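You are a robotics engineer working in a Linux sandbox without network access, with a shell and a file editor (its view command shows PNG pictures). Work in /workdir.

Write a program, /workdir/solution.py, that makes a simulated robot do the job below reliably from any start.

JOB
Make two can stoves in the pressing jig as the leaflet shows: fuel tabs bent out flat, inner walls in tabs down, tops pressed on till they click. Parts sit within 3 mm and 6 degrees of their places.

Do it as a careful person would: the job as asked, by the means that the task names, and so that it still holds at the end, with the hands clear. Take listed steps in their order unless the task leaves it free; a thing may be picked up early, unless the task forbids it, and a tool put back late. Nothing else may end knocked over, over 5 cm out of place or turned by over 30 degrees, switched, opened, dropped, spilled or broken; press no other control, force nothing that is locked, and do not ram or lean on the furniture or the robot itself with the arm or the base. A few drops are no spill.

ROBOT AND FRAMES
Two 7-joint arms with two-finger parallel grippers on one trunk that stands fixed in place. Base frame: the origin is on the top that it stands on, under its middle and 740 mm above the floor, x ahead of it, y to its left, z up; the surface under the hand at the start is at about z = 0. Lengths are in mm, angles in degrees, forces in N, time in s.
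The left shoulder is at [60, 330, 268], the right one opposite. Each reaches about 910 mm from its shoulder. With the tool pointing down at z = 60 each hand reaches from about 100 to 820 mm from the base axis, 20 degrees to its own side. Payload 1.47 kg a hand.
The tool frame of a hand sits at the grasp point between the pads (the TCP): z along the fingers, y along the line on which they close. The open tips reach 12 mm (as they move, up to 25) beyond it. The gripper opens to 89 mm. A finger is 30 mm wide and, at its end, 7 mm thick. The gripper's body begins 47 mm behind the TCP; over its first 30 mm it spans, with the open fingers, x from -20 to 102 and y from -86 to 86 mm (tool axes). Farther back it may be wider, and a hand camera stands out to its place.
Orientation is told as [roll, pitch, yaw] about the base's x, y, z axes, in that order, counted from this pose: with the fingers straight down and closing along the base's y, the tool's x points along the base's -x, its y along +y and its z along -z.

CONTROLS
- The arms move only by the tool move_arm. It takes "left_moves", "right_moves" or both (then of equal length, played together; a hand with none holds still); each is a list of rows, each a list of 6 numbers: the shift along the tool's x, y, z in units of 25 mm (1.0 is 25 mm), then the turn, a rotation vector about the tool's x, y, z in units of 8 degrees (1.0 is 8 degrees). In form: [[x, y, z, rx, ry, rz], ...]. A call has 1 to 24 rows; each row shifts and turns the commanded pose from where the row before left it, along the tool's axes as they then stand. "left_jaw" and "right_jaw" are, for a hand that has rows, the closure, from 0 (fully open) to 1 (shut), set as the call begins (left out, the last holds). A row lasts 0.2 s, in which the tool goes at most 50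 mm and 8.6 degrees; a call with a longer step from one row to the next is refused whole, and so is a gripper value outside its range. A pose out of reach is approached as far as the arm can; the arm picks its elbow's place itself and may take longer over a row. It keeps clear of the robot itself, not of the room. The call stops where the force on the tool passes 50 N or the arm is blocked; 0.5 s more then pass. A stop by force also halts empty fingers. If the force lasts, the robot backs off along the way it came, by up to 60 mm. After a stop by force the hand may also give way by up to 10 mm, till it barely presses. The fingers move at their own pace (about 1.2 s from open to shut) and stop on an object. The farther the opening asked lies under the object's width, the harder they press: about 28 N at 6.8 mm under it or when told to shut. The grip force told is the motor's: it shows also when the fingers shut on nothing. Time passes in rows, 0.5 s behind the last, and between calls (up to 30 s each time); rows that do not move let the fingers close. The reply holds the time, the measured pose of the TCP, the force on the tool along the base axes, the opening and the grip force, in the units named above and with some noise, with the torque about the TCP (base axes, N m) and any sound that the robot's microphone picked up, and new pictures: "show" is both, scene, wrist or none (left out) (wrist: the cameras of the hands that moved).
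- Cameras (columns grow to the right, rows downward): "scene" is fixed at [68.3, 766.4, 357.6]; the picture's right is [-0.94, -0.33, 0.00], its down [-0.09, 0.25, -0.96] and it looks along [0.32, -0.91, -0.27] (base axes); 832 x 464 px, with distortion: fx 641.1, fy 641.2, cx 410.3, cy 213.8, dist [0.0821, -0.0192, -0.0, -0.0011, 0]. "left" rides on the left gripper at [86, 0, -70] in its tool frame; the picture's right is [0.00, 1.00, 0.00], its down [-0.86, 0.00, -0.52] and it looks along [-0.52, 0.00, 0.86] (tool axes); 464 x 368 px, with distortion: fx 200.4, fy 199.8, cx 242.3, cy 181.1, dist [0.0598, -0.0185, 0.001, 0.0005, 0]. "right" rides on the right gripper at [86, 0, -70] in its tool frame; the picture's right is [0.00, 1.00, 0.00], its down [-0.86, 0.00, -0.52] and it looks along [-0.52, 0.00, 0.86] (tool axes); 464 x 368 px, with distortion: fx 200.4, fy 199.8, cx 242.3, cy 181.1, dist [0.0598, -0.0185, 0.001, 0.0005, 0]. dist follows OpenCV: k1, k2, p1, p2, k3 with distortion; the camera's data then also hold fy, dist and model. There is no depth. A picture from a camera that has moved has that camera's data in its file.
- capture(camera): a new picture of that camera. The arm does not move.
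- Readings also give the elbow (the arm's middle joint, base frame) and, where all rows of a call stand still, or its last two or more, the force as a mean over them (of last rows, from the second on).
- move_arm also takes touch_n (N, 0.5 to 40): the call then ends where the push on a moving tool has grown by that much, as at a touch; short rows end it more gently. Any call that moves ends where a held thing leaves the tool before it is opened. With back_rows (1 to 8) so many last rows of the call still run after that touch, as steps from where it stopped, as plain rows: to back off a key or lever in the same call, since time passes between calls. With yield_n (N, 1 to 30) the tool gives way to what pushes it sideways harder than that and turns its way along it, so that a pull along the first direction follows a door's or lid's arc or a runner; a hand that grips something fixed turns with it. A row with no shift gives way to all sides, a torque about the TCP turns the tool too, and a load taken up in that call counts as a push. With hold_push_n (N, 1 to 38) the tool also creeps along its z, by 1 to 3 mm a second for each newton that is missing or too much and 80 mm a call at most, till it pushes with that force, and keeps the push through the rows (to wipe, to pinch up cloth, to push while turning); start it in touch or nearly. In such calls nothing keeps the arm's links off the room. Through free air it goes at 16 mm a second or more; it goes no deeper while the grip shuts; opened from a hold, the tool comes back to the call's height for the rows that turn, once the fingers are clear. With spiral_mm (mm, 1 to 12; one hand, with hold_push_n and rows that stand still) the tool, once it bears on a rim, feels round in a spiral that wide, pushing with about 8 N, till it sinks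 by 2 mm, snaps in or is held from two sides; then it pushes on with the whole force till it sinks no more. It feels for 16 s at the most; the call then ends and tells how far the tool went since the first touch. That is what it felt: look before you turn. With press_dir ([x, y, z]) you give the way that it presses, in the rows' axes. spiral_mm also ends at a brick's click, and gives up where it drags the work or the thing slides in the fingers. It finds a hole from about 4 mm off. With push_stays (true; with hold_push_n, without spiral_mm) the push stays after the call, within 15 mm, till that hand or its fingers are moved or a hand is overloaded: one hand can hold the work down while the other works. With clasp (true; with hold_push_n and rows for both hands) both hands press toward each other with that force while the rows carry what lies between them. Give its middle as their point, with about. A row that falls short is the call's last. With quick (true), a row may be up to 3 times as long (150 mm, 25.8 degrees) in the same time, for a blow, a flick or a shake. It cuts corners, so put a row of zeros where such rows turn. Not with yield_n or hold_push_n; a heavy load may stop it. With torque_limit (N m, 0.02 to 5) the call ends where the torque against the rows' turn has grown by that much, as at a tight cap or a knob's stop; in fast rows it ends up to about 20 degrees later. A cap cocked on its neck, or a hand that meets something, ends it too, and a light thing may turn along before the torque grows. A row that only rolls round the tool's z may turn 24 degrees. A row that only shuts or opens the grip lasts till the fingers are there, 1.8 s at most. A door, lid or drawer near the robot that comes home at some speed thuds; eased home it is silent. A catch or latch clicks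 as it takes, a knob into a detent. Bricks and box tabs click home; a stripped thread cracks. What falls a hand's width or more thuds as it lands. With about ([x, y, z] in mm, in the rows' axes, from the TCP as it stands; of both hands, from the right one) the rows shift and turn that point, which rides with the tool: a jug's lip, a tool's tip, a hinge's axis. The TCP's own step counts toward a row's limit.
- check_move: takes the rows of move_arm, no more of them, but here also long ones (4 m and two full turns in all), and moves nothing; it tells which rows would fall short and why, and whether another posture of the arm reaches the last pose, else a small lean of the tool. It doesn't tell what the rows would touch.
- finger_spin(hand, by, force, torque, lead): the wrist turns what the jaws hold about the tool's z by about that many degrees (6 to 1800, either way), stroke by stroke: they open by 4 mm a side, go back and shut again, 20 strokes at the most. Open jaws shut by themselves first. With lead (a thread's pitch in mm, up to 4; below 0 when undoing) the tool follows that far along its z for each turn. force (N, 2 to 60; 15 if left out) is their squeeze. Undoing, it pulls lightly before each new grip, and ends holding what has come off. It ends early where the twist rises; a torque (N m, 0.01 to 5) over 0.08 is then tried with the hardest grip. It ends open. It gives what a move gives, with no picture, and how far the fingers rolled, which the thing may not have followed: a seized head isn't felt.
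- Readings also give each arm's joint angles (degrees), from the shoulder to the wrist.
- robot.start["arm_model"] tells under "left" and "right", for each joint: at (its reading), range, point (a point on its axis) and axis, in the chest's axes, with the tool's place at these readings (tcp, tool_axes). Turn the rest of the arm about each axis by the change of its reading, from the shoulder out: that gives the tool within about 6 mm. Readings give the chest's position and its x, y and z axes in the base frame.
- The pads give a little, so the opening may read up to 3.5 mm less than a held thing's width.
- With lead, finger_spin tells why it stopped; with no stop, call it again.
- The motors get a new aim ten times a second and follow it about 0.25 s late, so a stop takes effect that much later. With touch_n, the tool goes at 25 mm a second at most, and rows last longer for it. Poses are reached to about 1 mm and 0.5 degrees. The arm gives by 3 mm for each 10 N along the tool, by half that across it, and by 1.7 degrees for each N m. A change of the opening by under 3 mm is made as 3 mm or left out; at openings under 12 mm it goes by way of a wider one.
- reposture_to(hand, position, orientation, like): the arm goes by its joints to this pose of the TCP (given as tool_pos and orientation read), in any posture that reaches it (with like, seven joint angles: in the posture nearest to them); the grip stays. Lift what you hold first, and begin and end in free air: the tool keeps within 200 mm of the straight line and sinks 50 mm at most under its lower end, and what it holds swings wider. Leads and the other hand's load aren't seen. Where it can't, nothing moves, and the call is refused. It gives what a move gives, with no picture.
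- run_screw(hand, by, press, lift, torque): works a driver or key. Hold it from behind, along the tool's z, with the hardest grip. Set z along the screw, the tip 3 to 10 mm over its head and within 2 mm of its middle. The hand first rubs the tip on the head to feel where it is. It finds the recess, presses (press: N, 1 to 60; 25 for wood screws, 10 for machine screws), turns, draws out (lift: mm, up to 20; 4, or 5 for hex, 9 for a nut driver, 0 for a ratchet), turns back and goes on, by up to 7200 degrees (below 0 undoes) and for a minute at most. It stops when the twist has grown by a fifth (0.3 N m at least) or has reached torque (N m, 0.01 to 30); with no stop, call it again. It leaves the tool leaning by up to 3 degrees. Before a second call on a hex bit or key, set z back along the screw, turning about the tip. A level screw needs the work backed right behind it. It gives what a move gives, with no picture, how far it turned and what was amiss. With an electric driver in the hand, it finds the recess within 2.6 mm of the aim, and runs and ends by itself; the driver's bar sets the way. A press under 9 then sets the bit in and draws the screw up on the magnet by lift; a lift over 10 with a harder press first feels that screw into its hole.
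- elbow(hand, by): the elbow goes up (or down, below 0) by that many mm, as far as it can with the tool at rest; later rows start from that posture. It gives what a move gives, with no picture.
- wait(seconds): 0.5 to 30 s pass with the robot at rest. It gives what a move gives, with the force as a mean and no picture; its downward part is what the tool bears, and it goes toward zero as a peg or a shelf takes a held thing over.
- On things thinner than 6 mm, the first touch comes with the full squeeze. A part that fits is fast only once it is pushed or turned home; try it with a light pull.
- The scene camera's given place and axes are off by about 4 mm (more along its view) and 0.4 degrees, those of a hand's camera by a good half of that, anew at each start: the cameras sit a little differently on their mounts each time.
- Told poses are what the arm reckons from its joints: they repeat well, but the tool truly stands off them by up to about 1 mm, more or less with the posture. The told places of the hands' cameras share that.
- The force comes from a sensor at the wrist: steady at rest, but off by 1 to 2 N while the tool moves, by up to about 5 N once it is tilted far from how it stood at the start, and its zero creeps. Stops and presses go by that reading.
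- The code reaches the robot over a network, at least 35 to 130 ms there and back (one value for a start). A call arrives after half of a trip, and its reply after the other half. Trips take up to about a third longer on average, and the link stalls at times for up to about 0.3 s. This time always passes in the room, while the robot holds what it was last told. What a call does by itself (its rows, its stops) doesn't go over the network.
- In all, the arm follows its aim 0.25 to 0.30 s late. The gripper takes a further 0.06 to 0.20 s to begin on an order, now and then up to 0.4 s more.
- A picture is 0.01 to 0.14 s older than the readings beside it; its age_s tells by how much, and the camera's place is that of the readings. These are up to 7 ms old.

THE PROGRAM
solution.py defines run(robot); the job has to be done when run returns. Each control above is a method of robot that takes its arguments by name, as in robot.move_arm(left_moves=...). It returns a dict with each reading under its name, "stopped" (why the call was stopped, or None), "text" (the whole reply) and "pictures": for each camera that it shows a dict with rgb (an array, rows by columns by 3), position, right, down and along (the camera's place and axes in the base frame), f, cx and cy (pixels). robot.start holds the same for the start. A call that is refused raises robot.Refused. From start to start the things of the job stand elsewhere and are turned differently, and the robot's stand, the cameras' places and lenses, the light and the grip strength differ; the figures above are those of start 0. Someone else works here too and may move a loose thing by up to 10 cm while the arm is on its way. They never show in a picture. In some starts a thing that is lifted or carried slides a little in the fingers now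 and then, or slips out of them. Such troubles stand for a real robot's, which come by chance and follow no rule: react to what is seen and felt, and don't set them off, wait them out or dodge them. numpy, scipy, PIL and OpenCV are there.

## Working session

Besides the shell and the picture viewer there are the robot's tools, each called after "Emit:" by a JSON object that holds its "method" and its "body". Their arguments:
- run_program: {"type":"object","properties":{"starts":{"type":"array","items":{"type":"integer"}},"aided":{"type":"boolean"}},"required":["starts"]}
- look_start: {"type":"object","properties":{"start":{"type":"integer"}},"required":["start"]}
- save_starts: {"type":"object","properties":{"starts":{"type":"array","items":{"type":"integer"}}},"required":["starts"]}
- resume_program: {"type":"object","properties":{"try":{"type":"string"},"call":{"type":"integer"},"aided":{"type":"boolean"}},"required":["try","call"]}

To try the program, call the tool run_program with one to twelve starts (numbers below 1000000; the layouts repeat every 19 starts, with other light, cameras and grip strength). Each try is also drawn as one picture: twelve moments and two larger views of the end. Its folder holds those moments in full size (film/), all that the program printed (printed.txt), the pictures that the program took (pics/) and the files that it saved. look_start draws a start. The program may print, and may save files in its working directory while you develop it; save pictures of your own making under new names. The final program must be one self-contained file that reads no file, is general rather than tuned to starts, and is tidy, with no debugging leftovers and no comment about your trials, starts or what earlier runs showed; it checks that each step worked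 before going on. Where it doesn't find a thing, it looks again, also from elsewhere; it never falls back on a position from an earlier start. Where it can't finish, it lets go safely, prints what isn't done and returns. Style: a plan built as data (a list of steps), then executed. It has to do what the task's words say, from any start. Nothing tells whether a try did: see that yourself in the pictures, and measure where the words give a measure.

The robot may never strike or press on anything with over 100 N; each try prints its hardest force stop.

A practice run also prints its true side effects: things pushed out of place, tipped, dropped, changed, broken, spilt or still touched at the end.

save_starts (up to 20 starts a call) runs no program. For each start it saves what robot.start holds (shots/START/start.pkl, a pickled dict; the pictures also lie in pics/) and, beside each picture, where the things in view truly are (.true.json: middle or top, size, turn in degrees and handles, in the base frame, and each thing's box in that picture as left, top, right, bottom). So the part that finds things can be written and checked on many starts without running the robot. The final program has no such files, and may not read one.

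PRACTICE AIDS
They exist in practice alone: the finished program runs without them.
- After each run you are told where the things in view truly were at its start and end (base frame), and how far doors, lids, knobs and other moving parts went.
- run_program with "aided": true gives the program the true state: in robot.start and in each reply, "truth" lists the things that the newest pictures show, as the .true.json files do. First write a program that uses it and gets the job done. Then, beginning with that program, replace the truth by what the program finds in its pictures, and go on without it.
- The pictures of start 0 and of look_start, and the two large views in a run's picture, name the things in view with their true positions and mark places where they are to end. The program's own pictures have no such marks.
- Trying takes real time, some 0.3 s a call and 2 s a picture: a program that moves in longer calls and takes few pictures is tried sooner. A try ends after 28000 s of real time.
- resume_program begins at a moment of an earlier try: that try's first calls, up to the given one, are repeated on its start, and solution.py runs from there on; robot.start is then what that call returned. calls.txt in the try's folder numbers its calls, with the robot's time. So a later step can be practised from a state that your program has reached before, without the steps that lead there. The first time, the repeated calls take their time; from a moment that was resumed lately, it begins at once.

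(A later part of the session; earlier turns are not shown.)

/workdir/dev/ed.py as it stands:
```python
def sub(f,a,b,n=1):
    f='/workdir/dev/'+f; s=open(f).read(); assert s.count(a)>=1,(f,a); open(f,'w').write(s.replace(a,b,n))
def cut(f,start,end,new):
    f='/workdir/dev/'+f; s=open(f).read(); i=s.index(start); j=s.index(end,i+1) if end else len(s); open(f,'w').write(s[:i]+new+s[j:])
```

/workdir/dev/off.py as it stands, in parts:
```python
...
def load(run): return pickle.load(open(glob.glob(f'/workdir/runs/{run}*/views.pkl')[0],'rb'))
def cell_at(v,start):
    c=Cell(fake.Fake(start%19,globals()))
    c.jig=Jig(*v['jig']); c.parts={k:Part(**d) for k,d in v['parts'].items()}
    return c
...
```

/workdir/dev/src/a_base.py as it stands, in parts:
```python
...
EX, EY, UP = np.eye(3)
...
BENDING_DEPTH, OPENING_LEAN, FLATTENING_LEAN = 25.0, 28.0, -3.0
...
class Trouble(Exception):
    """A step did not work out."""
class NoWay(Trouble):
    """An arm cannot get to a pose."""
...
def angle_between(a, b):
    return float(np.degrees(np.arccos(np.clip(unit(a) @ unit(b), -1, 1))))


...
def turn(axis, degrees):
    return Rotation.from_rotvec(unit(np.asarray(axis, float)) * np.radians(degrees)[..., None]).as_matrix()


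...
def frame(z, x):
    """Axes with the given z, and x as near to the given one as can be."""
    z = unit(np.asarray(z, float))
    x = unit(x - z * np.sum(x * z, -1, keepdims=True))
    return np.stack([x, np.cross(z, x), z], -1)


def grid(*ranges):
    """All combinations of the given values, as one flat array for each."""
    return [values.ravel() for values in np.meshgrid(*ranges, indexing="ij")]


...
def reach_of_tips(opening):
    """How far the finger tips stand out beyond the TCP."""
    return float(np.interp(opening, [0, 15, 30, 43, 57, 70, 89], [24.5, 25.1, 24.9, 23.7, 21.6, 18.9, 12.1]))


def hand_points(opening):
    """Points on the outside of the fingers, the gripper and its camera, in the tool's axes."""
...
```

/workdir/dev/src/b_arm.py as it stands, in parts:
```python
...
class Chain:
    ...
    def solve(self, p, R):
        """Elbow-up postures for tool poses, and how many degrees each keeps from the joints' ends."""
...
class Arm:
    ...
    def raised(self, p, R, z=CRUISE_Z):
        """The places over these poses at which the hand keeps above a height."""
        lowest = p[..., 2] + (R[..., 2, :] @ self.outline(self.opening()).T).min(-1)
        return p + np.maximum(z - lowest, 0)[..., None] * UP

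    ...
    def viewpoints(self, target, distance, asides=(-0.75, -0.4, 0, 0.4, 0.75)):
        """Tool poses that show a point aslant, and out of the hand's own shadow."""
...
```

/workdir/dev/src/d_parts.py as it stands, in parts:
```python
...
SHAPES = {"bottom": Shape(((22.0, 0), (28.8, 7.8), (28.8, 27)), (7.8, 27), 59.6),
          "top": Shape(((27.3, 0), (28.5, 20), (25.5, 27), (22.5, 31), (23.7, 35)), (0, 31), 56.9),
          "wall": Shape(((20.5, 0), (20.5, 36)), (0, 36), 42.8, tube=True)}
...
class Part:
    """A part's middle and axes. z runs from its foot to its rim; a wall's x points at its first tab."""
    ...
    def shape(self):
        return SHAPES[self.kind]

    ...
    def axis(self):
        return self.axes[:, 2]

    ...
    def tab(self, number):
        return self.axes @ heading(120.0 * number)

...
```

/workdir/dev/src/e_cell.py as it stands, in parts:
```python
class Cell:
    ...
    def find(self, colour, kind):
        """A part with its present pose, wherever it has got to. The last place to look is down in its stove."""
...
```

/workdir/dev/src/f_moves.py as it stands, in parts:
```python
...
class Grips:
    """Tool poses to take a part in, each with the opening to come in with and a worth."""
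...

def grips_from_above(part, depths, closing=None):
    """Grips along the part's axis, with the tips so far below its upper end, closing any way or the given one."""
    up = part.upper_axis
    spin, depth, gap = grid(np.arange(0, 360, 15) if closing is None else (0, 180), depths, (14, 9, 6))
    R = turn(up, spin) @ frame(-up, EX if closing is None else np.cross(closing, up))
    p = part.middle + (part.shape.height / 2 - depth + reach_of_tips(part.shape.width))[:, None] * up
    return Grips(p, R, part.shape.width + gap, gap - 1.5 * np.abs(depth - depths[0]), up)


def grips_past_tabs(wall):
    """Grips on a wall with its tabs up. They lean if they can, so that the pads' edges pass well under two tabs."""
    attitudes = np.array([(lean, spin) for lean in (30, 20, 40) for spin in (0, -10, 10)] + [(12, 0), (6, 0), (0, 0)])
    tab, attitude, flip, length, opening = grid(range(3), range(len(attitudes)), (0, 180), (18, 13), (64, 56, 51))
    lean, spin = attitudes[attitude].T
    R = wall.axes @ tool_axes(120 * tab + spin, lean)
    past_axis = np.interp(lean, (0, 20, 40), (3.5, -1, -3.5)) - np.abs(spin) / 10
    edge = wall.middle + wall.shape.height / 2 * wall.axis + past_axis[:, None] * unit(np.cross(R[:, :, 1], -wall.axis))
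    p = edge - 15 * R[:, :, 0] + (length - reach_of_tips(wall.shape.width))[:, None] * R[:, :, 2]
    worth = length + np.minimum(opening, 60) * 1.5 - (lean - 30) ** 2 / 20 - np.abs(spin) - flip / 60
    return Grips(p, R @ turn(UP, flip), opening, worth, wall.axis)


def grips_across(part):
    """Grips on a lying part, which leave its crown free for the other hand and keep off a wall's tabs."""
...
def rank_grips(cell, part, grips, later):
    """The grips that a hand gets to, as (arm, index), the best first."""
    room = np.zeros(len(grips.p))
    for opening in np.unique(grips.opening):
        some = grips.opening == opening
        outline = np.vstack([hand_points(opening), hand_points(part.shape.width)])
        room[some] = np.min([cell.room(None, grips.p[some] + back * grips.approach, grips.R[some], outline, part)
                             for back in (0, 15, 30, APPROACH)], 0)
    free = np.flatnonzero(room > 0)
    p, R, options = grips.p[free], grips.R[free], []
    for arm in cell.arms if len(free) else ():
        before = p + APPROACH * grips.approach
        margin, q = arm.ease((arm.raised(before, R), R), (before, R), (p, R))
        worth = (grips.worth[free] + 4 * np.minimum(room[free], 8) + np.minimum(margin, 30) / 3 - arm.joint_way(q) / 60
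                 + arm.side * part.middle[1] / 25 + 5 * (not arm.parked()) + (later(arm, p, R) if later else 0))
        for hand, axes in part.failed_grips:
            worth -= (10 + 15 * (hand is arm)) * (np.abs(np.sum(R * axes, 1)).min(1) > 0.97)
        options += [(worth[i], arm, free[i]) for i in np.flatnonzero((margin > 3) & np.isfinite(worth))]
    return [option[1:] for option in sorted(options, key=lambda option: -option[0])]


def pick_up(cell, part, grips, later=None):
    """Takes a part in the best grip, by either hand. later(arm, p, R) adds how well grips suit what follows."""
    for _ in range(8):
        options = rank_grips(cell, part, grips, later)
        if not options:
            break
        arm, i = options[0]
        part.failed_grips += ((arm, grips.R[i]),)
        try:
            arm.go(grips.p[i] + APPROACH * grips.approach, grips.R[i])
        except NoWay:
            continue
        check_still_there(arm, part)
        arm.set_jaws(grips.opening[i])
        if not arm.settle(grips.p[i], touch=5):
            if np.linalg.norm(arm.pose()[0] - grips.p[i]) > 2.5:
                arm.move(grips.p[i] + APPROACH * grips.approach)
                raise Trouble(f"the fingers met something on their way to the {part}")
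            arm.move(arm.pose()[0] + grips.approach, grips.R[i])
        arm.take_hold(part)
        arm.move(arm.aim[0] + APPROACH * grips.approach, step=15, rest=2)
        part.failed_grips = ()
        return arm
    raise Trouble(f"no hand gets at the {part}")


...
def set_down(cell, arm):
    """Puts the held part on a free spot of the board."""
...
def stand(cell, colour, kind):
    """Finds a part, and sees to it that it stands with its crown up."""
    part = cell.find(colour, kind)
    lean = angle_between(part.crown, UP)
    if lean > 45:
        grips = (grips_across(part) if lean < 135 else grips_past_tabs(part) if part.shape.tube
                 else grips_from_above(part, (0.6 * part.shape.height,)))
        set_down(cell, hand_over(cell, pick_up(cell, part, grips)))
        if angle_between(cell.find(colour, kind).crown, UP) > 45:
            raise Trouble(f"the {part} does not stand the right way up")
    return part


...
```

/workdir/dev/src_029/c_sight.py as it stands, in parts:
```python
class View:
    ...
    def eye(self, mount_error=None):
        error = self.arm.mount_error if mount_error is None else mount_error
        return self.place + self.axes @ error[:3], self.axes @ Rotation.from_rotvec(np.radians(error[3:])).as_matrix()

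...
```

```bash
cd /workdir/dev && cat src/g_steps.py; cat hooks.py
```

```text
def survey_table(cell):
    if cell.jig_in_doubt:
        cell.find_jig()
    missing = cell.take_stock([(colour, kind) for colour in COLOURS for kind in SHAPES])
    if missing:
        raise Trouble("not found: " + ", ".join(missing))
    for part in cell.parts.values():
        part.fresh = False


def is_seated(cell, part, lean=5.0, proud=2.5):
    off = part.middle - cell.seat(part)
    return np.linalg.norm(off[:2]) < 3 and -3 < off[2] < proud and angle_between(part.crown, UP) < lean


def bring_to_seat(cell, arm, above, inside, force):
    """Lowers the held part from one height over its seat to another. Where it catches on a rim, it tries beside."""
    part = arm.held
    carry_over(cell, arm, cell.seat(part), above + 35)
    check_aim(cell, arm)
    hold_over(arm, cell.seat(part) + (above + 15) * UP)
    for offset in [np.zeros(3), *1.4 * heading(np.arange(0, 360, 60)), *2.7 * heading(np.arange(30, 360, 60))]:
        hold_over(arm, cell.seat(part) + offset + above * UP)
        if not lower_part(arm, SEAT_Z[part.kind] + inside, force, 1.2):
            return
        arm.move(level(arm.aim[0], arm.pose()[0][2] + 4))
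    raise Trouble(f"the {part} does not go into its place")


def seat_bottom(cell, colour):
    bottom = stand(cell, colour, "bottom")
    if not is_seated(cell, bottom, 8, 4):
        arm = pick_up(cell, bottom, grips_from_above(bottom, (13, 9.5, 6.5)))
        bring_to_seat(cell, arm, 14, 5, 4.0)
        lower_part(arm, SEAT_Z["bottom"] - 5, 3.0, 1.0)
        release(arm)
    if cell.measure(bottom) and not is_seated(cell, bottom, 1.8):
        press(cell, bottom.middle - (bottom.shape.height / 2 - DOME_HEIGHT) * UP, 4, drag=4.5 * unit(level(bottom.axis)))
        cell.measure(bottom)
    if not bottom.fresh or not is_seated(cell, bottom):
        raise Trouble(f"the {bottom} is not seated in its well")


def turn_wall_over(cell, colour):
    stand(cell, colour, "wall").fresh = True


def bend_next_tab(cell, wall):
    """Takes the wall with a finger in line with the tab, bends the tab on an edge of the jig and sets the wall down."""
    def suits(arm, p, R):
        hold = ((wall.middle - p)[:, None] @ R)[:, 0], np.swapaxes(R, 1, 2) @ wall.axes
        return np.max([Edge.of(cell.jig, side).worth(cell, arm, wall, hold) for side in (-1, 1)], 0)

    arm = pick_up(cell, wall, grips_from_above(wall, (BENDING_DEPTH,), wall.tab(wall.flat_tabs)), suits)
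    hold = wall.in_tool[0][None], wall.in_tool[1][None]
    side = max((-1, 1), key=lambda side: Edge.of(cell.jig, side).worth(cell, arm, wall, hold)[0])
    for _ in range(3):
        arm.go(*Edge.of(cell.jig, side).tool_pose(arm, 3, 45, OPENING_LEAN))
        check_aim(cell, arm)
        edge = Edge.of(cell.jig, side)
        flat = flatten_tab(arm, edge, open_tab(arm, edge))
        arm.move(arm.aim[0] + 30 * UP, step=10)
        if flat:
            wall.flat_tabs += 1
            return set_down(cell, arm)
    raise Trouble(f"a tab of the {wall} does not go flat")


def bend_tabs(cell, colour, count):
    """Sees to it that so many of the wall's tabs are flat. A wall that got lost half done has all done again."""
    for _ in range(6):
        wall = stand(cell, colour, "wall")
        if wall.flat_tabs >= count:
            wall.fresh = True
            return wall
        bend_next_tab(cell, wall)
    raise Trouble(f"the tabs of the {wall} are not all flat")


def insert_wall(cell, colour):
    wall = bend_tabs(cell, colour, 3)
    if not is_seated(cell, wall):
        arm = pick_up(cell, wall, grips_from_above(wall, (9, 6)))
        bring_to_seat(cell, arm, 25, 15, 1.5)
        lower_part(arm, SEAT_Z["wall"] + 6, 1.5, 2.5)
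        lower_part(arm, SEAT_Z["wall"] - 4, 2.0, 1.2)
        release(arm)
    if not cell.measure(wall) or not is_seated(cell, wall):
        raise Trouble(f"the {wall} is not seated in its bottom")


def put_top_on(cell, colour):
    top = stand(cell, colour, "top")
    cell.clicks = 0
    if not is_seated(cell, top, 10, 10):
        arm = pick_up(cell, top, grips_from_above(top, (22,)))
        bring_to_seat(cell, arm, 21, 12, 3.0)
        lower_part(arm, SEAT_Z["top"] + 5, 4.0, 1.2)
        release(arm)
        top.middle = cell.seat(top) + 2 * UP
    if not cell.measure(top) or not is_seated(cell, top, 10, 10):
        raise Trouble(f"the {top} is not on its bottom")


def press_top(cell, colour):
    top = cell.parts[colour, "top"]
    if not top.fresh and not cell.clicks:
        put_top_on(cell, colour)
    top.fresh = False
    push = press(cell, top.middle + (top.shape.height / 2 - LID_DEPTH) * UP, 42, lambda: cell.clicks)
    if not cell.clicks:
        raise Trouble(f"the {top} did not click under {push:.0f} N")
    if not cell.measure(top) or not is_seated(cell, top):
        raise Trouble(f"the {top} does not sit straight")


def park_hands(cell):
    for arm in cell.arms:
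        arm.park()


PLAN = [("find the jig and the parts", survey_table)]
PLAN += [(f"seat the {colour} bottom in its well", seat_bottom, colour) for colour in COLOURS]
for colour in COLOURS:
    PLAN += [(f"turn the {colour} wall tabs down", turn_wall_over, colour)]
    PLAN += [(f"bend tab {number} of the {colour} wall flat", bend_tabs, colour, number) for number in (1, 2, 3)]
PLAN += [(f"put the {colour} wall into its bottom", insert_wall, colour) for colour in COLOURS]
for colour in COLOURS:
    PLAN += [(f"put the {colour} top on", put_top_on, colour), (f"press the {colour} top till it clicks", press_top, colour)]


def free_hands(cell):
    """Lifts both hands clear, and puts on the board what they hold."""
    for arm in cell.arms:
        arm.aim = arm.pose()
        arm.rise()
    for arm in cell.arms:
        if arm.held:
            set_down(cell, arm)


def carry_out(cell, words, step, *arguments):
    """Tries a step a few times, after each trouble with freed hands. Tells whether it worked."""
    for attempt in range(ATTEMPTS):
        try:
            if attempt or any(arm.held for arm in cell.arms):
                free_hands(cell)
            if cell.jig_in_doubt and cell.parts:
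                cell.find_jig()
            step(cell, *arguments)
            return True
        except Trouble as trouble:
            print(f"Trouble at '{words}': {trouble}")
    return False


def run(robot):
    cell = Cell(robot)
    for index, entry in enumerate(PLAN):
        if not carry_out(cell, *entry):
            print("Not done:", "; ".join(words for words, *_ in PLAN[index:]))
            break
    carry_out(cell, "take the hands clear", park_hands)
# ---- dev hooks ----
import pickle, time, sys, traceback
np.set_printoptions(precision=1, suppress=True, linewidth=200)
T0=time.time(); LOG=open('log.txt','w',buffering=1); DEV={'truth':{},'views':[],'n':0,'step':'','cell':None,'fresh':set()}
def L(*a): print(f"[{DEV['n']}]",*a,file=LOG)
NAME={'bottom':'can bottom','top':'can top','wall':'inner wall'}
def tru(part): return DEV['truth'].get(f'{part.colour} {NAME[part.kind]}')
def tabs(part): return [t['now'] for n,t in sorted(DEV['truth'].items()) if part.colour in n and 'tab' in n] if part.kind=='wall' else ''
def cmp(part):
    t=tru(part)
    s=f"{part} at {part.middle} tilt {angle_between(part.axis,UP):.1f}"
    if not t: return s
    s+=f" | err {part.middle-t['centre']} true tilt {t['tilt']}"+('' if t['name'] in DEV['fresh'] else ' STALE')
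    if part.kind=='wall' and abs(part.axis[2])>.8: s+=f" az err {(bearing(part.axes[:,0])-t['yaw']+98.6*np.sign(part.axis[2])+60)%120-60:.0f} tabs {tabs(part)}"
    return s
def wrap(owner,name):
    def deco(f):
        if owner is None: old=globals()[name]; globals()[name]=lambda *a,**k:f(old,*a,**k)
        else: old=getattr(owner,name); setattr(owner,name,lambda *a,**k:f(old,*a,**k))
    return deco
class Spy:
    def __init__(s,r): s.r=r; s.start=r.start; s.Refused=r.Refused
    def __getattr__(s,name):
        def f(**kw):
            try: rep=getattr(s.r,name)(**kw)
            except s.Refused as e: L('REFUSED',name,kw.get('hand'),np.array(kw.get('position',0)),np.array(kw.get('like',0)),e); raise
            DEV['n']+=1
            if rep.get('truth'):
                DEV['fresh']={t['name'] for t in rep['truth']}
                held=[f'{a.held.colour} {NAME[a.held.kind]}' for a in DEV['cell'].arms if a.held] if DEV['cell'] else []
                for t in rep['truth']:
                    o=DEV['truth'].get(t['name']); t['n']=DEV['n']; t['held']=t['name'] in held
                    if o and 'centre' in t and 'tab' not in t['name'] and not t['held'] and not o['held'] and np.linalg.norm(np.subtract(t['centre'],o['centre']))>5: L('MOVED',t['name'],'since',o['n'],o['centre'],t['centre'],'tilt',t.get('tilt'))
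                    DEV['truth'][t['name']]=t
            if rep.get('stopped'): L('STOP',name,rep['stopped'],[rep[h+'_width'] for h in('left','right')])
            if rep.get('heard'): L('HEARD',rep['heard'])
            return rep
        return f
@wrap(View,'__init__')
def _(old,s,pic,arm,pose,opening):
    old(s,pic,arm,pose,opening); c=arm.cell; s.n=DEV['n']
    DEV['views'].append({'n':DEV['n'],'jpg':cv2.imencode('.png',pic['rgb'])[1],'pic':{k:v for k,v in pic.items() if k!='rgb'},'arm':arm.name,'pose':pose,'opening':opening,'step':DEV['step'],'truth':dict(DEV['truth']),'fresh':DEV['fresh'],
      'mount':arm.mount_error,'wood':arm.wood_tint,'jig':c.jig and (c.jig.middle,c.jig.yaw,c.jig.green_side),'held':arm.held and str(arm.held),'parts':{k:dict(vars(p),failed_grips=()) for k,p in c.parts.items()}})
@wrap(Cell,'__init__')
def _(old,s,r): old(s,r); DEV['cell']=s
@wrap(Jig,'refit')
def _(old,s,views,*a,**k):
    m=s.middle; r=old(s,views,*a,**k); t=DEV['truth'].get('pressing jig')
    L('jig',r,len(views),views[0].arm.name,'shift',(s.middle-m)[:2],'err',t and (s.middle-t['centre'])[:2],f'yaw {s.yaw:.2f}',views[0].arm.mount_error if k.get('calibrate') else ''); return r
@wrap(Part,'refit')
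def _(old,s,views,*a,**k):
    r=old(s,views,*a,**k)
    if not(a and a[0]==(3,2,2)): L(f'  refit {len(views)} found {r:.2f}',cmp(s))
    return r
@wrap(Cell,'recognise')
def _(old,s,place): r=old(s,place); L('recognise',place,r and cmp(r)); return r
@wrap(Cell,'measure')
def _(old,s,p):
    r=old(s,p); L('measure',bool(r),cmp(p)); return r
@wrap(Cell,'survey')
def _(old,s): L('SURVEY'); return old(s)
@wrap(Arm,'take_hold')
def _(old,s,p): old(s,p); tru(p) and tru(p).update(held=True); L('hold',s.name,str(p),s.opening(),'rpy',tool_angles(s.aim[1]),p.in_tool[0],s.reading('joint angles'))
@wrap(Arm,'nudge')
def _(old,s,sh):
    at,f=old(s,sh); L('   nudge',sh,'at',at,'F',f,'M',(s.reading('moment')*1000).round(),s.held and s.held.middle); return at,f
@wrap(None,'check_hold')
def _(old,arm):
    a=arm.held.in_tool; v=old(arm); b=arm.held.in_tool
    if np.linalg.norm(a[0]-b[0])>1.6 or angle_between(a[1][:,2],b[1][:,2])>1: L('SLID',b[0]-a[0],f'{angle_between(a[1][:,2],b[1][:,2]):.1f}deg',cmp(arm.held))
    return v
@wrap(None,'open_tab')
def _(old,arm,e): r=old(arm,e); L(f'over {r:.1f}'); return r
@wrap(None,'press')
def _(old,*a,**k): r=old(*a,**k); L(f'pressed {r:.1f}'); return r
@wrap(None,'press_tab')
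def _(old,arm,e,over,rim): r=old(arm,e,over,rim); L(f'press_tab over {over:.1f} rim {rim:.1f} depth {rim-(99 if r is None else r):.1f}'); return r
@wrap(None,'touch_with_rim')
def _(old,*a): r=old(*a); L(f'rim {r:.1f}'); return r
@wrap(None,'hold_over')
def _(old,arm,m): old(arm,m); L('held over',arm.held.middle,'last seen',tru(arm.held) and tru(arm.held)['centre'])
@wrap(Arm,'picture')
def _(old,s):
    v=old(s)
    if s.held: L('pic with',cmp(s.held))
    return v
def _step(words,f):
    def g(cell,*a):
        DEV['step']=words; L('=====',words,cell.readings['clock'])
        try: return f(cell,*a)
        except Trouble as e: L('TROUBLE',e); raise
    return g
PLAN=[(w,_step(w,f),*a) for w,f,*a in PLAN]
@wrap(None,'run')
def _(old,robot):
    try: old(Spy(robot))
    except Exception: L(traceback.format_exc()); raise
    finally: pickle.dump(DEV['views'],open('views.pkl','wb')); L('END',time.process_time(),time.time()-T0)
```

```bash
cd /workdir/dev && cat off.py fake.py ed.py rep.sh build.sh cover.py; ls -d /workdir/*/ ; ls /workdir/tries 2>/dev/null | tail; ls /workdir/runs 2>/dev/null | tail
```

```text
"""offline: rebuild a Cell from a run's views.pkl"""
import sys; sys.path.insert(0,"/workdir/dev")
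import glob,pickle,numpy as np,fake
np.set_printoptions(precision=1,suppress=True,linewidth=200)
for f in sorted(glob.glob('/workdir/dev/src/*.py')): exec(open(f).read())
def load(run): return pickle.load(open(glob.glob(f'/workdir/runs/{run}*/views.pkl')[0],'rb'))
def cell_at(v,start):
    c=Cell(fake.Fake(start%19,globals()))
    c.jig=Jig(*v['jig']); c.parts={k:Part(**d) for k,d in v['parts'].items()}
    return c
def view_of(v,c):
    a=c.arms[v['arm']=='right']; a.mount_error=v['mount']; a.wood_tint=v['wood']
    return View(dict(v['pic'],rgb=cv2.imdecode(v['jpg'],1)),a,v['pose'],v['opening'])
def overlay(v,view,parts,sc=4,box=None):
    im=cv2.resize(cv2.imdecode(v['jpg'],1),None,fx=sc,fy=sc,interpolation=cv2.INTER_CUBIC)
    for p,col in parts:
        pts=p.outline(view,np.zeros(5))[0]; uv=(view.project(p.middle+pts@p.axes.T)+.5)*sc
        for u in uv: cv2.circle(im,(int(u[0]),int(u[1])),1,col,-1)
    u=((view.project(parts[0][0].middle)+.5)*sc).astype(int); h=box or 75*sc
    return cv2.getRectSubPix(im,(2*h,2*h),(float(u[0]),float(u[1])))
import pickle, json, numpy as np
class Fake:
    """kinematic stand-in for offline planner tests"""
    class Refused(Exception): pass
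    def __init__(s,n,ns):
        s.ns=ns; s.start=pickle.load(open(f'/workdir/shots/{n}/start.pkl','rb')); s.r={k:v for k,v in s.start.items() if k not in('pictures','arm_model')}
        s.ch={h:ns['Chain'](s.start['arm_model'][h],s.start['chest position'],1 if h=='left' else -1) for h in('left','right')}
        t={}
        for c in('scene','left','right'):
            for x in json.load(open(f'/workdir/shots/{n}/pics/000_{c}.true.json'))['things']: t[x['name']]=x
        s.start['truth']=list(t.values()); s.log=[]
    def put(s,h,p,R):
        q,m=s.ch[h].solve(p,R); s.r[h+'_tool_pos']=list(p); s.r[h+'_orientation']=list(s.ns['tool_angles'](R)); s.r[h+'_joint angles']=list(q[0]); s.log.append((h,np.array(p),R,q[0])); return dict(s.r)
    def reposture_to(s,hand,position,orientation,like):
        r,p,y=orientation; return s.put(hand,position,s.ns['tool_axes'](y,p,r))
    def move_arm(s,**kw):
        Rot=s.ns['Rotation']
        for h in('left','right'):
            if h+'_moves' in kw:
                p=np.array(s.r[h+'_tool_pos']); r,pi,y=s.r[h+'_orientation']; R=s.ns['tool_axes'](y,pi,r)
                for row in kw[h+'_moves']:
                    p=p+R@np.array(row[:3])*25; R=R@Rot.from_rotvec(np.radians(row[3:])*8).as_matrix()
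                s.put(h,p,R)
        return dict(s.r)
    def capture(s,camera): return {'pictures':{camera:None}}
def sub(f,a,b,n=1):
    f='/workdir/dev/'+f; s=open(f).read(); assert s.count(a)>=1,(f,a); open(f,'w').write(s.replace(a,b,n))
def cut(f,start,end,new):
    f='/workdir/dev/'+f; s=open(f).read(); i=s.index(start); j=s.index(end,i+1) if end else len(s); open(f,'w').write(s[:i]+new+s[j:])
#!/bin/bash
# short report of runs matching $1
for d in /workdir/runs/$1*; do echo "## $(basename $d)"; grep -E "TROUBLE|MOVED|REFUSED|STOP|SLID|HEARD|Traceback|Error|END|SURVEY|measure False|pressed" $d/log.txt | cut -c1-${2:-170}; done
#!/bin/bash
cd /workdir/dev
python3 - "$@" <<'P'
import sys,glob
parts=[open(f).read().strip('\n') for f in sorted(glob.glob('src/*.py'))+sys.argv[1:]]
open('../solution.py','w').write('\n\n\n'.join(parts)+'\n')
P
python3 -m py_compile ../solution.py && wc -l ../solution.py
exec(open('/workdir/dev/off.py').read())
import time
rng=np.random.default_rng(int(sys.argv[1])); c=Cell(fake.Fake(0,globals())); bad=0; N=int(sys.argv[2]); t=time.time(); rooms=[]
for n in range(N):
    c.jig=Jig(np.array([rng.choice([335,335,285]),rng.choice([-155,-105,-55,-5,45]),0.]),0.,1)
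    side=rng.choice([-1,1]); d=rng.choice([39.5,rng.uniform(39.5,102)],p=[.3,.7])
    pos=c.jig.point(POST_X,side*POST_Y,27.)+d*heading(rng.uniform(150,210)); axes=turn(UP,rng.uniform(0,120))
    out=c.jig.middle[0]-150-pos[0]
    if out>20: pos[2]=18
    elif out>0: tilt=np.degrees(np.arcsin(min(9/(out+21),.4))); axes=turn(EY,-tilt)@axes; pos[2]=18*np.cos(np.radians(tilt))+21.4*np.sin(np.radians(tilt))
    if min(np.hypot(pos[0]-x,pos[1]-y)-r for x,y,r,h in COLUMNS)<25: continue
    w=Part('wall','green',pos,axes); c.parts={('green','wall'):w}
    g=grips_past_tabs(w); o=rank_grips(c,w,g,None)
    if not o: bad+=1; print('NONE',c.jig.middle[:2],pos,round(d),round(bearing(axes[:,0])),round(angle_between(w.axis,UP)))
    else:
        a,i=o[0]; rooms.append((c.room(None,g.p[i][None],g.R[i][None],hand_points(g.opening[i]),w)[0],g.opening[i],angle_between(-g.R[i][:,2],w.axis)))
r=np.array(rooms); print(bad,'of',N,time.time()-t,'room<2:',(r[:,0]<2).sum(),'open',np.unique(r[:,1],return_counts=True),'lean',np.unique(r[:,2].round(),return_counts=True))
/workdir/__pycache__/
/workdir/dev/
/workdir/pics/
/workdir/runs/
/workdir/shots/
/workdir/start0/
028_start4
029_start0
029_start12
029_start4
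029_start5
030_start12
031_start2
031_start3
031_start6
031_start8
```

```bash
cd /workdir/dev && grep -n -E "REFUSED|TROUBLE|MOVED|=====" /workdir/runs/031_start2/log.txt | cut -c1-260 | tail -75 | head -50
```

```text
87:[371] REFUSED reposture_to left [390.  103.5 180.4] [ -5.2  35.1   0.  139.1  87.5 115.4 -83.8] it found no way there; nothing moved
99:[408] ===== bend tab 1 of the green wall flat 645.8
157:[498] ===== bend tab 2 of the green wall flat 765.3
226:[605] ===== bend tab 3 of the green wall flat 912.8
293:[709] ===== turn the yellow wall tabs down 1052.8
298:[736] REFUSED reposture_to right [400.6 -66.1 218.1] [  2.6  13.4   0.  135.   79.1  94.9  58. ] it found no way there; nothing moved
299:[736] REFUSED reposture_to right [408.4 -60.2 220.6] [  6.7  13.7   0.  123.9  65.7  92.2 102.8] it found no way there; nothing moved
300:[739] REFUSED reposture_to left [390.  103.5 180.4] [ -5.2  35.1   0.  139.1  87.5 115.4 -83.6] it found no way there; nothing moved
301:[741] REFUSED reposture_to left [390.  103.5 180.4] [ -5.2  35.1   0.  139.1  87.5 115.4  96.4] it found no way there; nothing moved
302:[742] REFUSED reposture_to left [390.  103.5 230.4] [ -5.2  24.5   0.  143.9  90.3 115.5 103. ] it found no way there; nothing moved
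313:[783] ===== bend tab 1 of the yellow wall flat 1172.1
373:[881] ===== bend tab 2 of the yellow wall flat 1302.4
431:[975] ===== bend tab 3 of the yellow wall flat 1430.2
489:[1071] ===== put the green wall into its bottom 1559.2
521:[1136] ===== put the yellow wall into its bottom 1651.0
552:[1200] ===== put the green top on 1739.9
555:[1219] REFUSED reposture_to right [262.8 309.6 119.7] [ 72.4  46.8   0.   66.4  -0.   66.8 -47.6] it found no way there; nothing moved
556:[1219] REFUSED reposture_to right [262.8 309.6 119.7] [ 72.4  46.8   0.   66.4  -0.   66.8 -32.6] it found no way there; nothing moved
557:[1219] REFUSED reposture_to right [262.8 309.6 119.7] [ 72.4  46.8   0.   66.4  -0.   66.8 -62.6] it found no way there; nothing moved
558:[1219] REFUSED reposture_to right [262.8 309.6 119.7] [ 72.4  46.8   0.   66.4  -0.   66.8 -77.6] it found no way there; nothing moved
559:[1219] REFUSED reposture_to right [262.8 309.6 119.7] [ 72.4  46.8   0.   66.4  -0.   66.8 -92.6] it found no way there; nothing moved
560:[1219] REFUSED reposture_to right [262.8 309.6 119.7] [  72.4   46.8    0.    66.4   -0.    66.8 -107.6] it found no way there; nothing moved
561:[1219] REFUSED reposture_to right [262.8 309.6 119.7] [  72.4   46.8    0.    66.4   -0.    66.8 -122.6] it found no way there; nothing moved
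562:[1219] REFUSED reposture_to right [262.8 309.6 119.7] [  72.4   46.8    0.    66.4   -0.    66.8 -137.6] it found no way there; nothing moved
563:[1219] TROUBLE no hand gets at the green top
564:[1219] ===== put the green top on 1775.9
567:[1238] REFUSED reposture_to right [262.4 309.7 119.7] [  72.5   46.8    0.    66.4   -0.    66.8 -152.5] it found no way there; nothing moved
568:[1238] REFUSED reposture_to right [262.4 309.7 119.7] [ 72.4  46.8   0.   66.4  -0.   66.8 -17.5] it found no way there; nothing moved
569:[1238] REFUSED reposture_to right [262.4 309.7 119.7] [72.4 46.8  0.  66.4 -0.  66.8 -2.5] it found no way there; nothing moved
570:[1238] REFUSED reposture_to right [262.4 309.7 119.7] [72.4 46.8  0.  66.5 -0.  66.8 12.5] it found no way there; nothing moved
571:[1238] REFUSED reposture_to right [262.4 309.7 119.7] [ 72.4  46.8   0.   66.4  -0.   66.8 -47.5] it found no way there; nothing moved
572:[1238] REFUSED reposture_to right [262.4 309.7 119.7] [ 72.4  46.8   0.   66.4  -0.   66.8 -32.5] it found no way there; nothing moved
573:[1238] REFUSED reposture_to right [262.4 309.7 119.7] [ 72.4  46.8   0.   66.4  -0.   66.8 -62.5] it found no way there; nothing moved
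574:[1238] REFUSED reposture_to right [262.4 309.7 119.7] [ 72.4  46.8   0.   66.4  -0.   66.8 -77.5] it found no way there; nothing moved
575:[1238] TROUBLE no hand gets at the green top
576:[1238] ===== put the green top on 1813.8
579:[1256] REFUSED reposture_to right [262.7 309.8 119.7] [ 72.4  46.8   0.   66.4  -0.   66.8 -92.6] it found no way there; nothing moved
580:[1256] REFUSED reposture_to right [262.7 309.8 119.7] [  72.4   46.8    0.    66.4   -0.    66.8 -107.6] it found no way there; nothing moved
581:[1256] REFUSED reposture_to right [262.7 309.8 119.7] [  72.4   46.8    0.    66.4   -0.    66.8 -122.6] it found no way there; nothing moved
582:[1256] REFUSED reposture_to right [262.7 309.8 119.7] [  72.4   46.8    0.    66.4   -0.    66.8 -137.6] it found no way there; nothing moved
583:[1256] REFUSED reposture_to right [262.7 309.8 119.7] [  72.4   46.8    0.    66.4   -0.    66.8 -152.6] it found no way there; nothing moved
584:[1256] REFUSED reposture_to right [262.7 309.8 119.7] [ 72.4  46.8   0.   66.4  -0.   66.8 -17.6] it found no way there; nothing moved
585:[1256] REFUSED reposture_to right [262.7 309.8 119.7] [72.4 46.8  0.  66.4 -0.  66.8 -2.6] it found no way there; nothing moved
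586:[1256] REFUSED reposture_to right [262.7 309.8 119.7] [72.4 46.8  0.  66.4 -0.  66.8 12.4] it found no way there; nothing moved
587:[1256] TROUBLE no hand gets at the green top
588:[1256] ===== put the green top on 1849.8
591:[1275] REFUSED reposture_to right [262.6 309.7 119.7] [ 72.4  46.8   0.   66.4  -0.   66.8 -47.6] it found no way there; nothing moved
592:[1275] REFUSED reposture_to right [262.6 309.7 119.7] [ 72.4  46.8   0.   66.4  -0.   66.8 -32.6] it found no way there; nothing moved
593:[1275] REFUSED reposture_to right [262.6 309.7 119.7] [ 72.4  46.8   0.   66.4  -0.   66.8 -62.6] it found no way there; nothing moved
594:[1275] REFUSED reposture_to right [262.6 309.7 119.7] [ 72.4  46.8   0.   66.4  -0.   66.8 -77.6] it found no way there; nothing moved
```

```bash
cd /workdir/dev && cat > /tmp/t1.py <<'E'
exec(open('/workdir/dev/off.py').read())
V=load('031_start2'); v=V[-1]; c=cell_at(v,2)
print(c.jig)
for k,p in c.parts.items(): print(k,p.middle,angle_between(p.axis,UP))
top=c.parts['green','top']
g=grips_from_above(top,(22,))
room=np.zeros(len(g.p))
for o in np.unique(g.opening):
    s=g.opening==o
    outline=np.vstack([hand_points(o),hand_points(top.shape.width)])
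    room[s]=np.min([c.room(None,g.p[s]+b*g.approach,g.R[s],outline,top) for b in(0,15,30,50)],0)
print(room[::3])
for arm in c.arms:
    before=g.p+50*g.approach
    for nm,(p,R) in dict(raised=(arm.raised(before,g.R),g.R),before=(before,g.R),at=(g.p,g.R)).items():
        q,m=arm.chain.solve(p,R); print(arm.name,nm,m[::3]); 
    print(q[0],arm.chain.range.T)
E
python3 /tmp/t1.py
```

```text
Jig(middle=array([ 327.7, -154.7,    0. ]), yaw=np.float64(0.2593914446046564), green_side=1)
('yellow', 'top') [ 334.7 -455.    26.5] 0.0001001320350033478
('yellow', 'bottom') [ 334.7 -220.2   42.2] 0.37619413872845453
('green', 'bottom') [335.7 -89.2  42.4] 0.4541845385690253
('yellow', 'wall') [ 328.5 -220.5   47.8] 178.8685232344906
('green', 'wall') [327.2 -89.6  48. ] 178.88666526280778
('green', 'top') [262.6 309.7  17.7] 3.47853829761302e-05
[13.2 13.2 13.2 13.2 13.2 13.2 13.2 13.2 13.2 13.2 13.2 13.2 13.2 13.2 13.2 13.2 13.2 13.2 13.2 13.2 13.2 13.2 13.2 13.2]
left raised [4.4 4.4 4.4 4.4 4.4 4.4 4.4 4.4 4.4 4.4 4.4 4.2 0.8 4.4 4.4 4.4 4.4 4.4 4.4 4.4 4.4 4.4 4.4 4.4]
left before [1.7 1.7 1.7 1.7 1.7 1.7 1.7 1.7 1.7 1.7 1.7 1.7 0.8 1.7 1.7 1.7 1.7 1.7 1.7 1.7 1.7 1.7 1.7 1.7]
left at [-174.9 -174.9 -174.9 -174.9 -174.9 -174.9 -174.9 -174.9 -174.9 -174.8 -174.9 -174.9 -174.9 -174.9 -174.9 -174.9 -174.9 -174.9 -174.9 -174.9 -174.9 -174.9 -174.9 -174.9]
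[   5.7  -30.     0.  -177.9   -0.    27.9    5.7] [[-175. -116. -175.   -3. -175.  -95. -175.]
 [ 175.  118.  175.  181.  175.  178.  175.]]
right raised [18.4 18.4 18.4 18.5 18.5 18.5 18.5 18.5 18.5 18.5 18.5 18.5 18.5 18.5 18.4 18.4  7.4 -2.5 12.5 18.4 18.4 18.4 18.4 18.4]
right before [18.5 18.5 18.5 18.5 18.5 18.5 18.5 18.5 18.5 18.5 18.5 18.5 18.5 18.5 18.5 18.5  7.4 -2.5 12.5 18.5 18.5 18.5 18.5 18.5]
right at [18.8 18.8 18.8 18.8 18.8 18.8 18.8 18.8 18.9 18.9 18.8 18.8 18.8 18.8 18.8 18.8  7.5 -2.5 12.5 18.8 18.8 18.8 18.8 18.8]
[72.4 52.9  0.  70.1 -0.  57.  72.4] [[-175. -116. -175.   -3. -175.  -95. -175.]
 [ 175.  118.  175.  181.  175.  178.  175.]]
```

```bash
cd /workdir/dev && cp -r src src_031 && cat > /tmp/e1.py <<'E'
exec(open('/workdir/dev/ed.py').read())
cut('src/f_moves.py','def grips_from_above','def grips_past_tabs','''def grips_from_above(part, depths, closing=None, leans=(0,)):
    """Grips with the tips so far below the part's upper end, closing any way or the given one."""
    up = part.upper_axis
    spin, depth, gap, lean = grid(np.arange(0, 360, 15) if closing is None else (0, 180), depths, (14, 9, 6), leans)
    R = turn(up, spin) @ frame(-up, EX if closing is None else np.cross(closing, up)) @ turn(EY, lean)
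    p = part.middle + (part.shape.height / 2 - depth)[:, None] * up - reach_of_tips(part.shape.width) * R[:, :, 2]
    return Grips(p, R, part.shape.width + gap, gap - 1.5 * np.abs(depth - depths[0]) - np.abs(lean) / 3, up)


def grips_aslant(part):
    """Grips that also get at a standing part close to an arm's column."""
    return grips_from_above(part, np.array([0.6, 0.52]) * part.shape.height, leans=(0, 15, -15, 30, 42))


''')
sub('src/f_moves.py','''            worth -= (10 + 15 * (hand is arm)) * (np.abs(np.sum(R * axes, 1)).min(1) > 0.97)
''','''            alike = np.abs(np.sum(R * axes, 1)).min(1) > 0.97
            worth -= (5 + 25 * alike) if hand is arm else 10 * alike
''')
sub('src/f_moves.py','''    raise Trouble(f"no hand gets at the {part}")
''','''    raise NoWay(f"no hand gets at the {part}")


def take_from_above(cell, part, depths, at_tab=False, later=None):
    """Takes a standing part along its axis. From an awkward place it is first moved to a free spot."""
    def take():
        return pick_up(cell, part, grips_from_above(part, depths, part.tab(part.flat_tabs) if at_tab else None), later)

    with suppress(NoWay):
        return take()
    set_down(cell, pick_up(cell, part, grips_aslant(part)))
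    if angle_between(cell.find(part.colour, part.kind).crown, UP) > 45:
        raise Trouble(f"the {part} has tipped over")
    return take()
''')
sub('src/f_moves.py','''        grips = (grips_across(part) if lean < 135 else grips_past_tabs(part) if part.shape.tube
                 else grips_from_above(part, (0.6 * part.shape.height,)))
''','''        grips = grips_across(part) if lean < 135 else grips_past_tabs(part) if part.shape.tube else grips_aslant(part)
''')
sub('src/g_steps.py','pick_up(cell, bottom, grips_from_above(bottom, (13, 9.5, 6.5)))','take_from_above(cell, bottom, (13, 9.5, 6.5))')
sub('src/g_steps.py','pick_up(cell, wall, grips_from_above(wall, (BENDING_DEPTH,), wall.tab(wall.flat_tabs)), suits)','take_from_above(cell, wall, (BENDING_DEPTH,), at_tab=True, later=suits)')
sub('src/g_steps.py','pick_up(cell, wall, grips_from_above(wall, (9, 6)))','take_from_above(cell, wall, (9, 6))')
sub('src/g_steps.py','pick_up(cell, top, grips_from_above(top, (22,)))','take_from_above(cell, top, (22,))')
E
python3 /tmp/e1.py && cat > /tmp/t2.py <<'E'
exec(open('/workdir/dev/off.py').read())
import time
R=turn(EY,np.array([30.]))
print((frame(-UP,EX)@turn(EY,30.))[:,0], 'x axis of tool at +30 lean (camera side)')
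V=load('031_start2'); v=V[-1]; c=cell_at(v,2)
top=c.parts['green','top']
for pos in [(262,310),(220,330),(190,330),(165,330),(150,260),(120,220),(200,0),(130,60),(100,140),(90,0),(160,-330),(140,-400),(200,-450),(100,-450),(60,-200)]:
  for kind in('top','bottom'):
    c.parts={}; p=Part(kind,'green',np.array([*pos,SHAPES[kind].height/2]),np.eye(3)); c.parts[('green',kind)]=p
    t=time.time(); g=grips_aslant(p); o=rank_grips(c,p,g,None)
    s={a.name:sum(x[0] is a for x in o) for a in c.arms}
    print(pos,kind,s,o and (o[0][0].name,angle_between(-g.R[o[0][1]][:,2],UP)),round(time.time()-t,1), 'views',[len(a.viewpoints(p.middle+8*UP,135).p) for a in c.arms])
E
python3 /tmp/t2.py
```

```text
[0.9 0.  0.5] x axis of tool at +30 lean (camera side)
(262, 310) top {'left': 210, 'right': 450} ('left', 14.99999999999997) 1.0 views [120, 52]
(262, 310) bottom {'left': 210, 'right': 450} ('left', 14.99999999999997) 1.0 views [113, 45]
(220, 330) top {'left': 105, 'right': 276} ('left', 14.99999999999997) 0.8 views [79, 37]
(220, 330) bottom {'left': 99, 'right': 276} ('left', 14.99999999999997) 0.8 views [76, 32]
(190, 330) top {'left': 30, 'right': 108} ('left', 29.999999999999993) 0.7 views [55, 36]
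(190, 330) bottom {'left': 30, 'right': 108} ('left', 29.999999999999993) 0.7 views [48, 35]
(165, 330) top {'left': 0, 'right': 42} ('right', 14.999999999999996) 0.5 views [31, 36]
(165, 330) bottom {'left': 0, 'right': 42} ('right', 14.999999999999996) 0.5 views [28, 37]
(150, 260) top {'left': 33, 'right': 78} ('left', 42.0) 0.6 views [57, 52]
(150, 260) bottom {'left': 24, 'right': 74} ('right', 14.999999999999996) 0.6 views [47, 52]
(120, 220) top {'left': 42, 'right': 42} ('left', 29.999999999999993) 0.6 views [63, 55]
(120, 220) bottom {'left': 42, 'right': 42} ('left', 29.999999999999993) 0.6 views [50, 52]
(200, 0) top {'left': 446, 'right': 446} ('left', 0.0) 0.9 views [173, 168]
(200, 0) bottom {'left': 261, 'right': 260} ('left', 0.0) 0.7 views [166, 161]
(130, 60) top {'left': 378, 'right': 222} ('left', 0.0) 0.9 views [119, 132]
(130, 60) bottom {'left': 378, 'right': 219} ('left', 0.0) 0.9 views [110, 124]
(100, 140) top {'left': 183, 'right': 90} ('left', 14.999999999999996) 1.0 views [89, 89]
(100, 140) bottom {'left': 180, 'right': 90} ('left', 14.999999999999996) 1.0 views [83, 81]
(90, 0) top {'left': 96, 'right': 96} ('right', 14.999999999999996) 0.6 views [97, 102]
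(90, 0) bottom {'left': 94, 'right': 94} ('right', 14.999999999999996) 0.6 views [90, 97]
(160, -330) top {'left': 36, 'right': 0} ('left', 14.999999999999996) 0.5 views [34, 35]
(160, -330) bottom {'left': 24, 'right': 0} ('left', 14.999999999999996) 0.5 views [33, 30]
(140, -400) top {'left': 0, 'right': 4} ('right', 42.0) 0.6 views [8, 55]
(140, -400) bottom {'left': 0, 'right': 1} ('right', 42.0) 0.5 views [6, 45]
(200, -450) top {'left': 6, 'right': 126} ('right', 14.999999999999996) 0.9 views [18, 152]
(200, -450) bottom {'left': 0, 'right': 48} ('right', 14.999999999999996) 0.7 views [17, 136]
(100, -450) top {'left': 0, 'right': 60} ('right', 29.999999999999993) 0.7 views [2, 87]
(100, -450) bottom {'left': 0, 'right': 54} ('right', 29.999999999999993) 0.7 views [1, 75]
(60, -200) top {'left': 12, 'right': 54} ('right', 29.999999999999993) 0.7 views [26, 47]
(60, -200) bottom {'left': 12, 'right': 54} ('right', 29.999999999999993) 0.7 views [19, 41]
```

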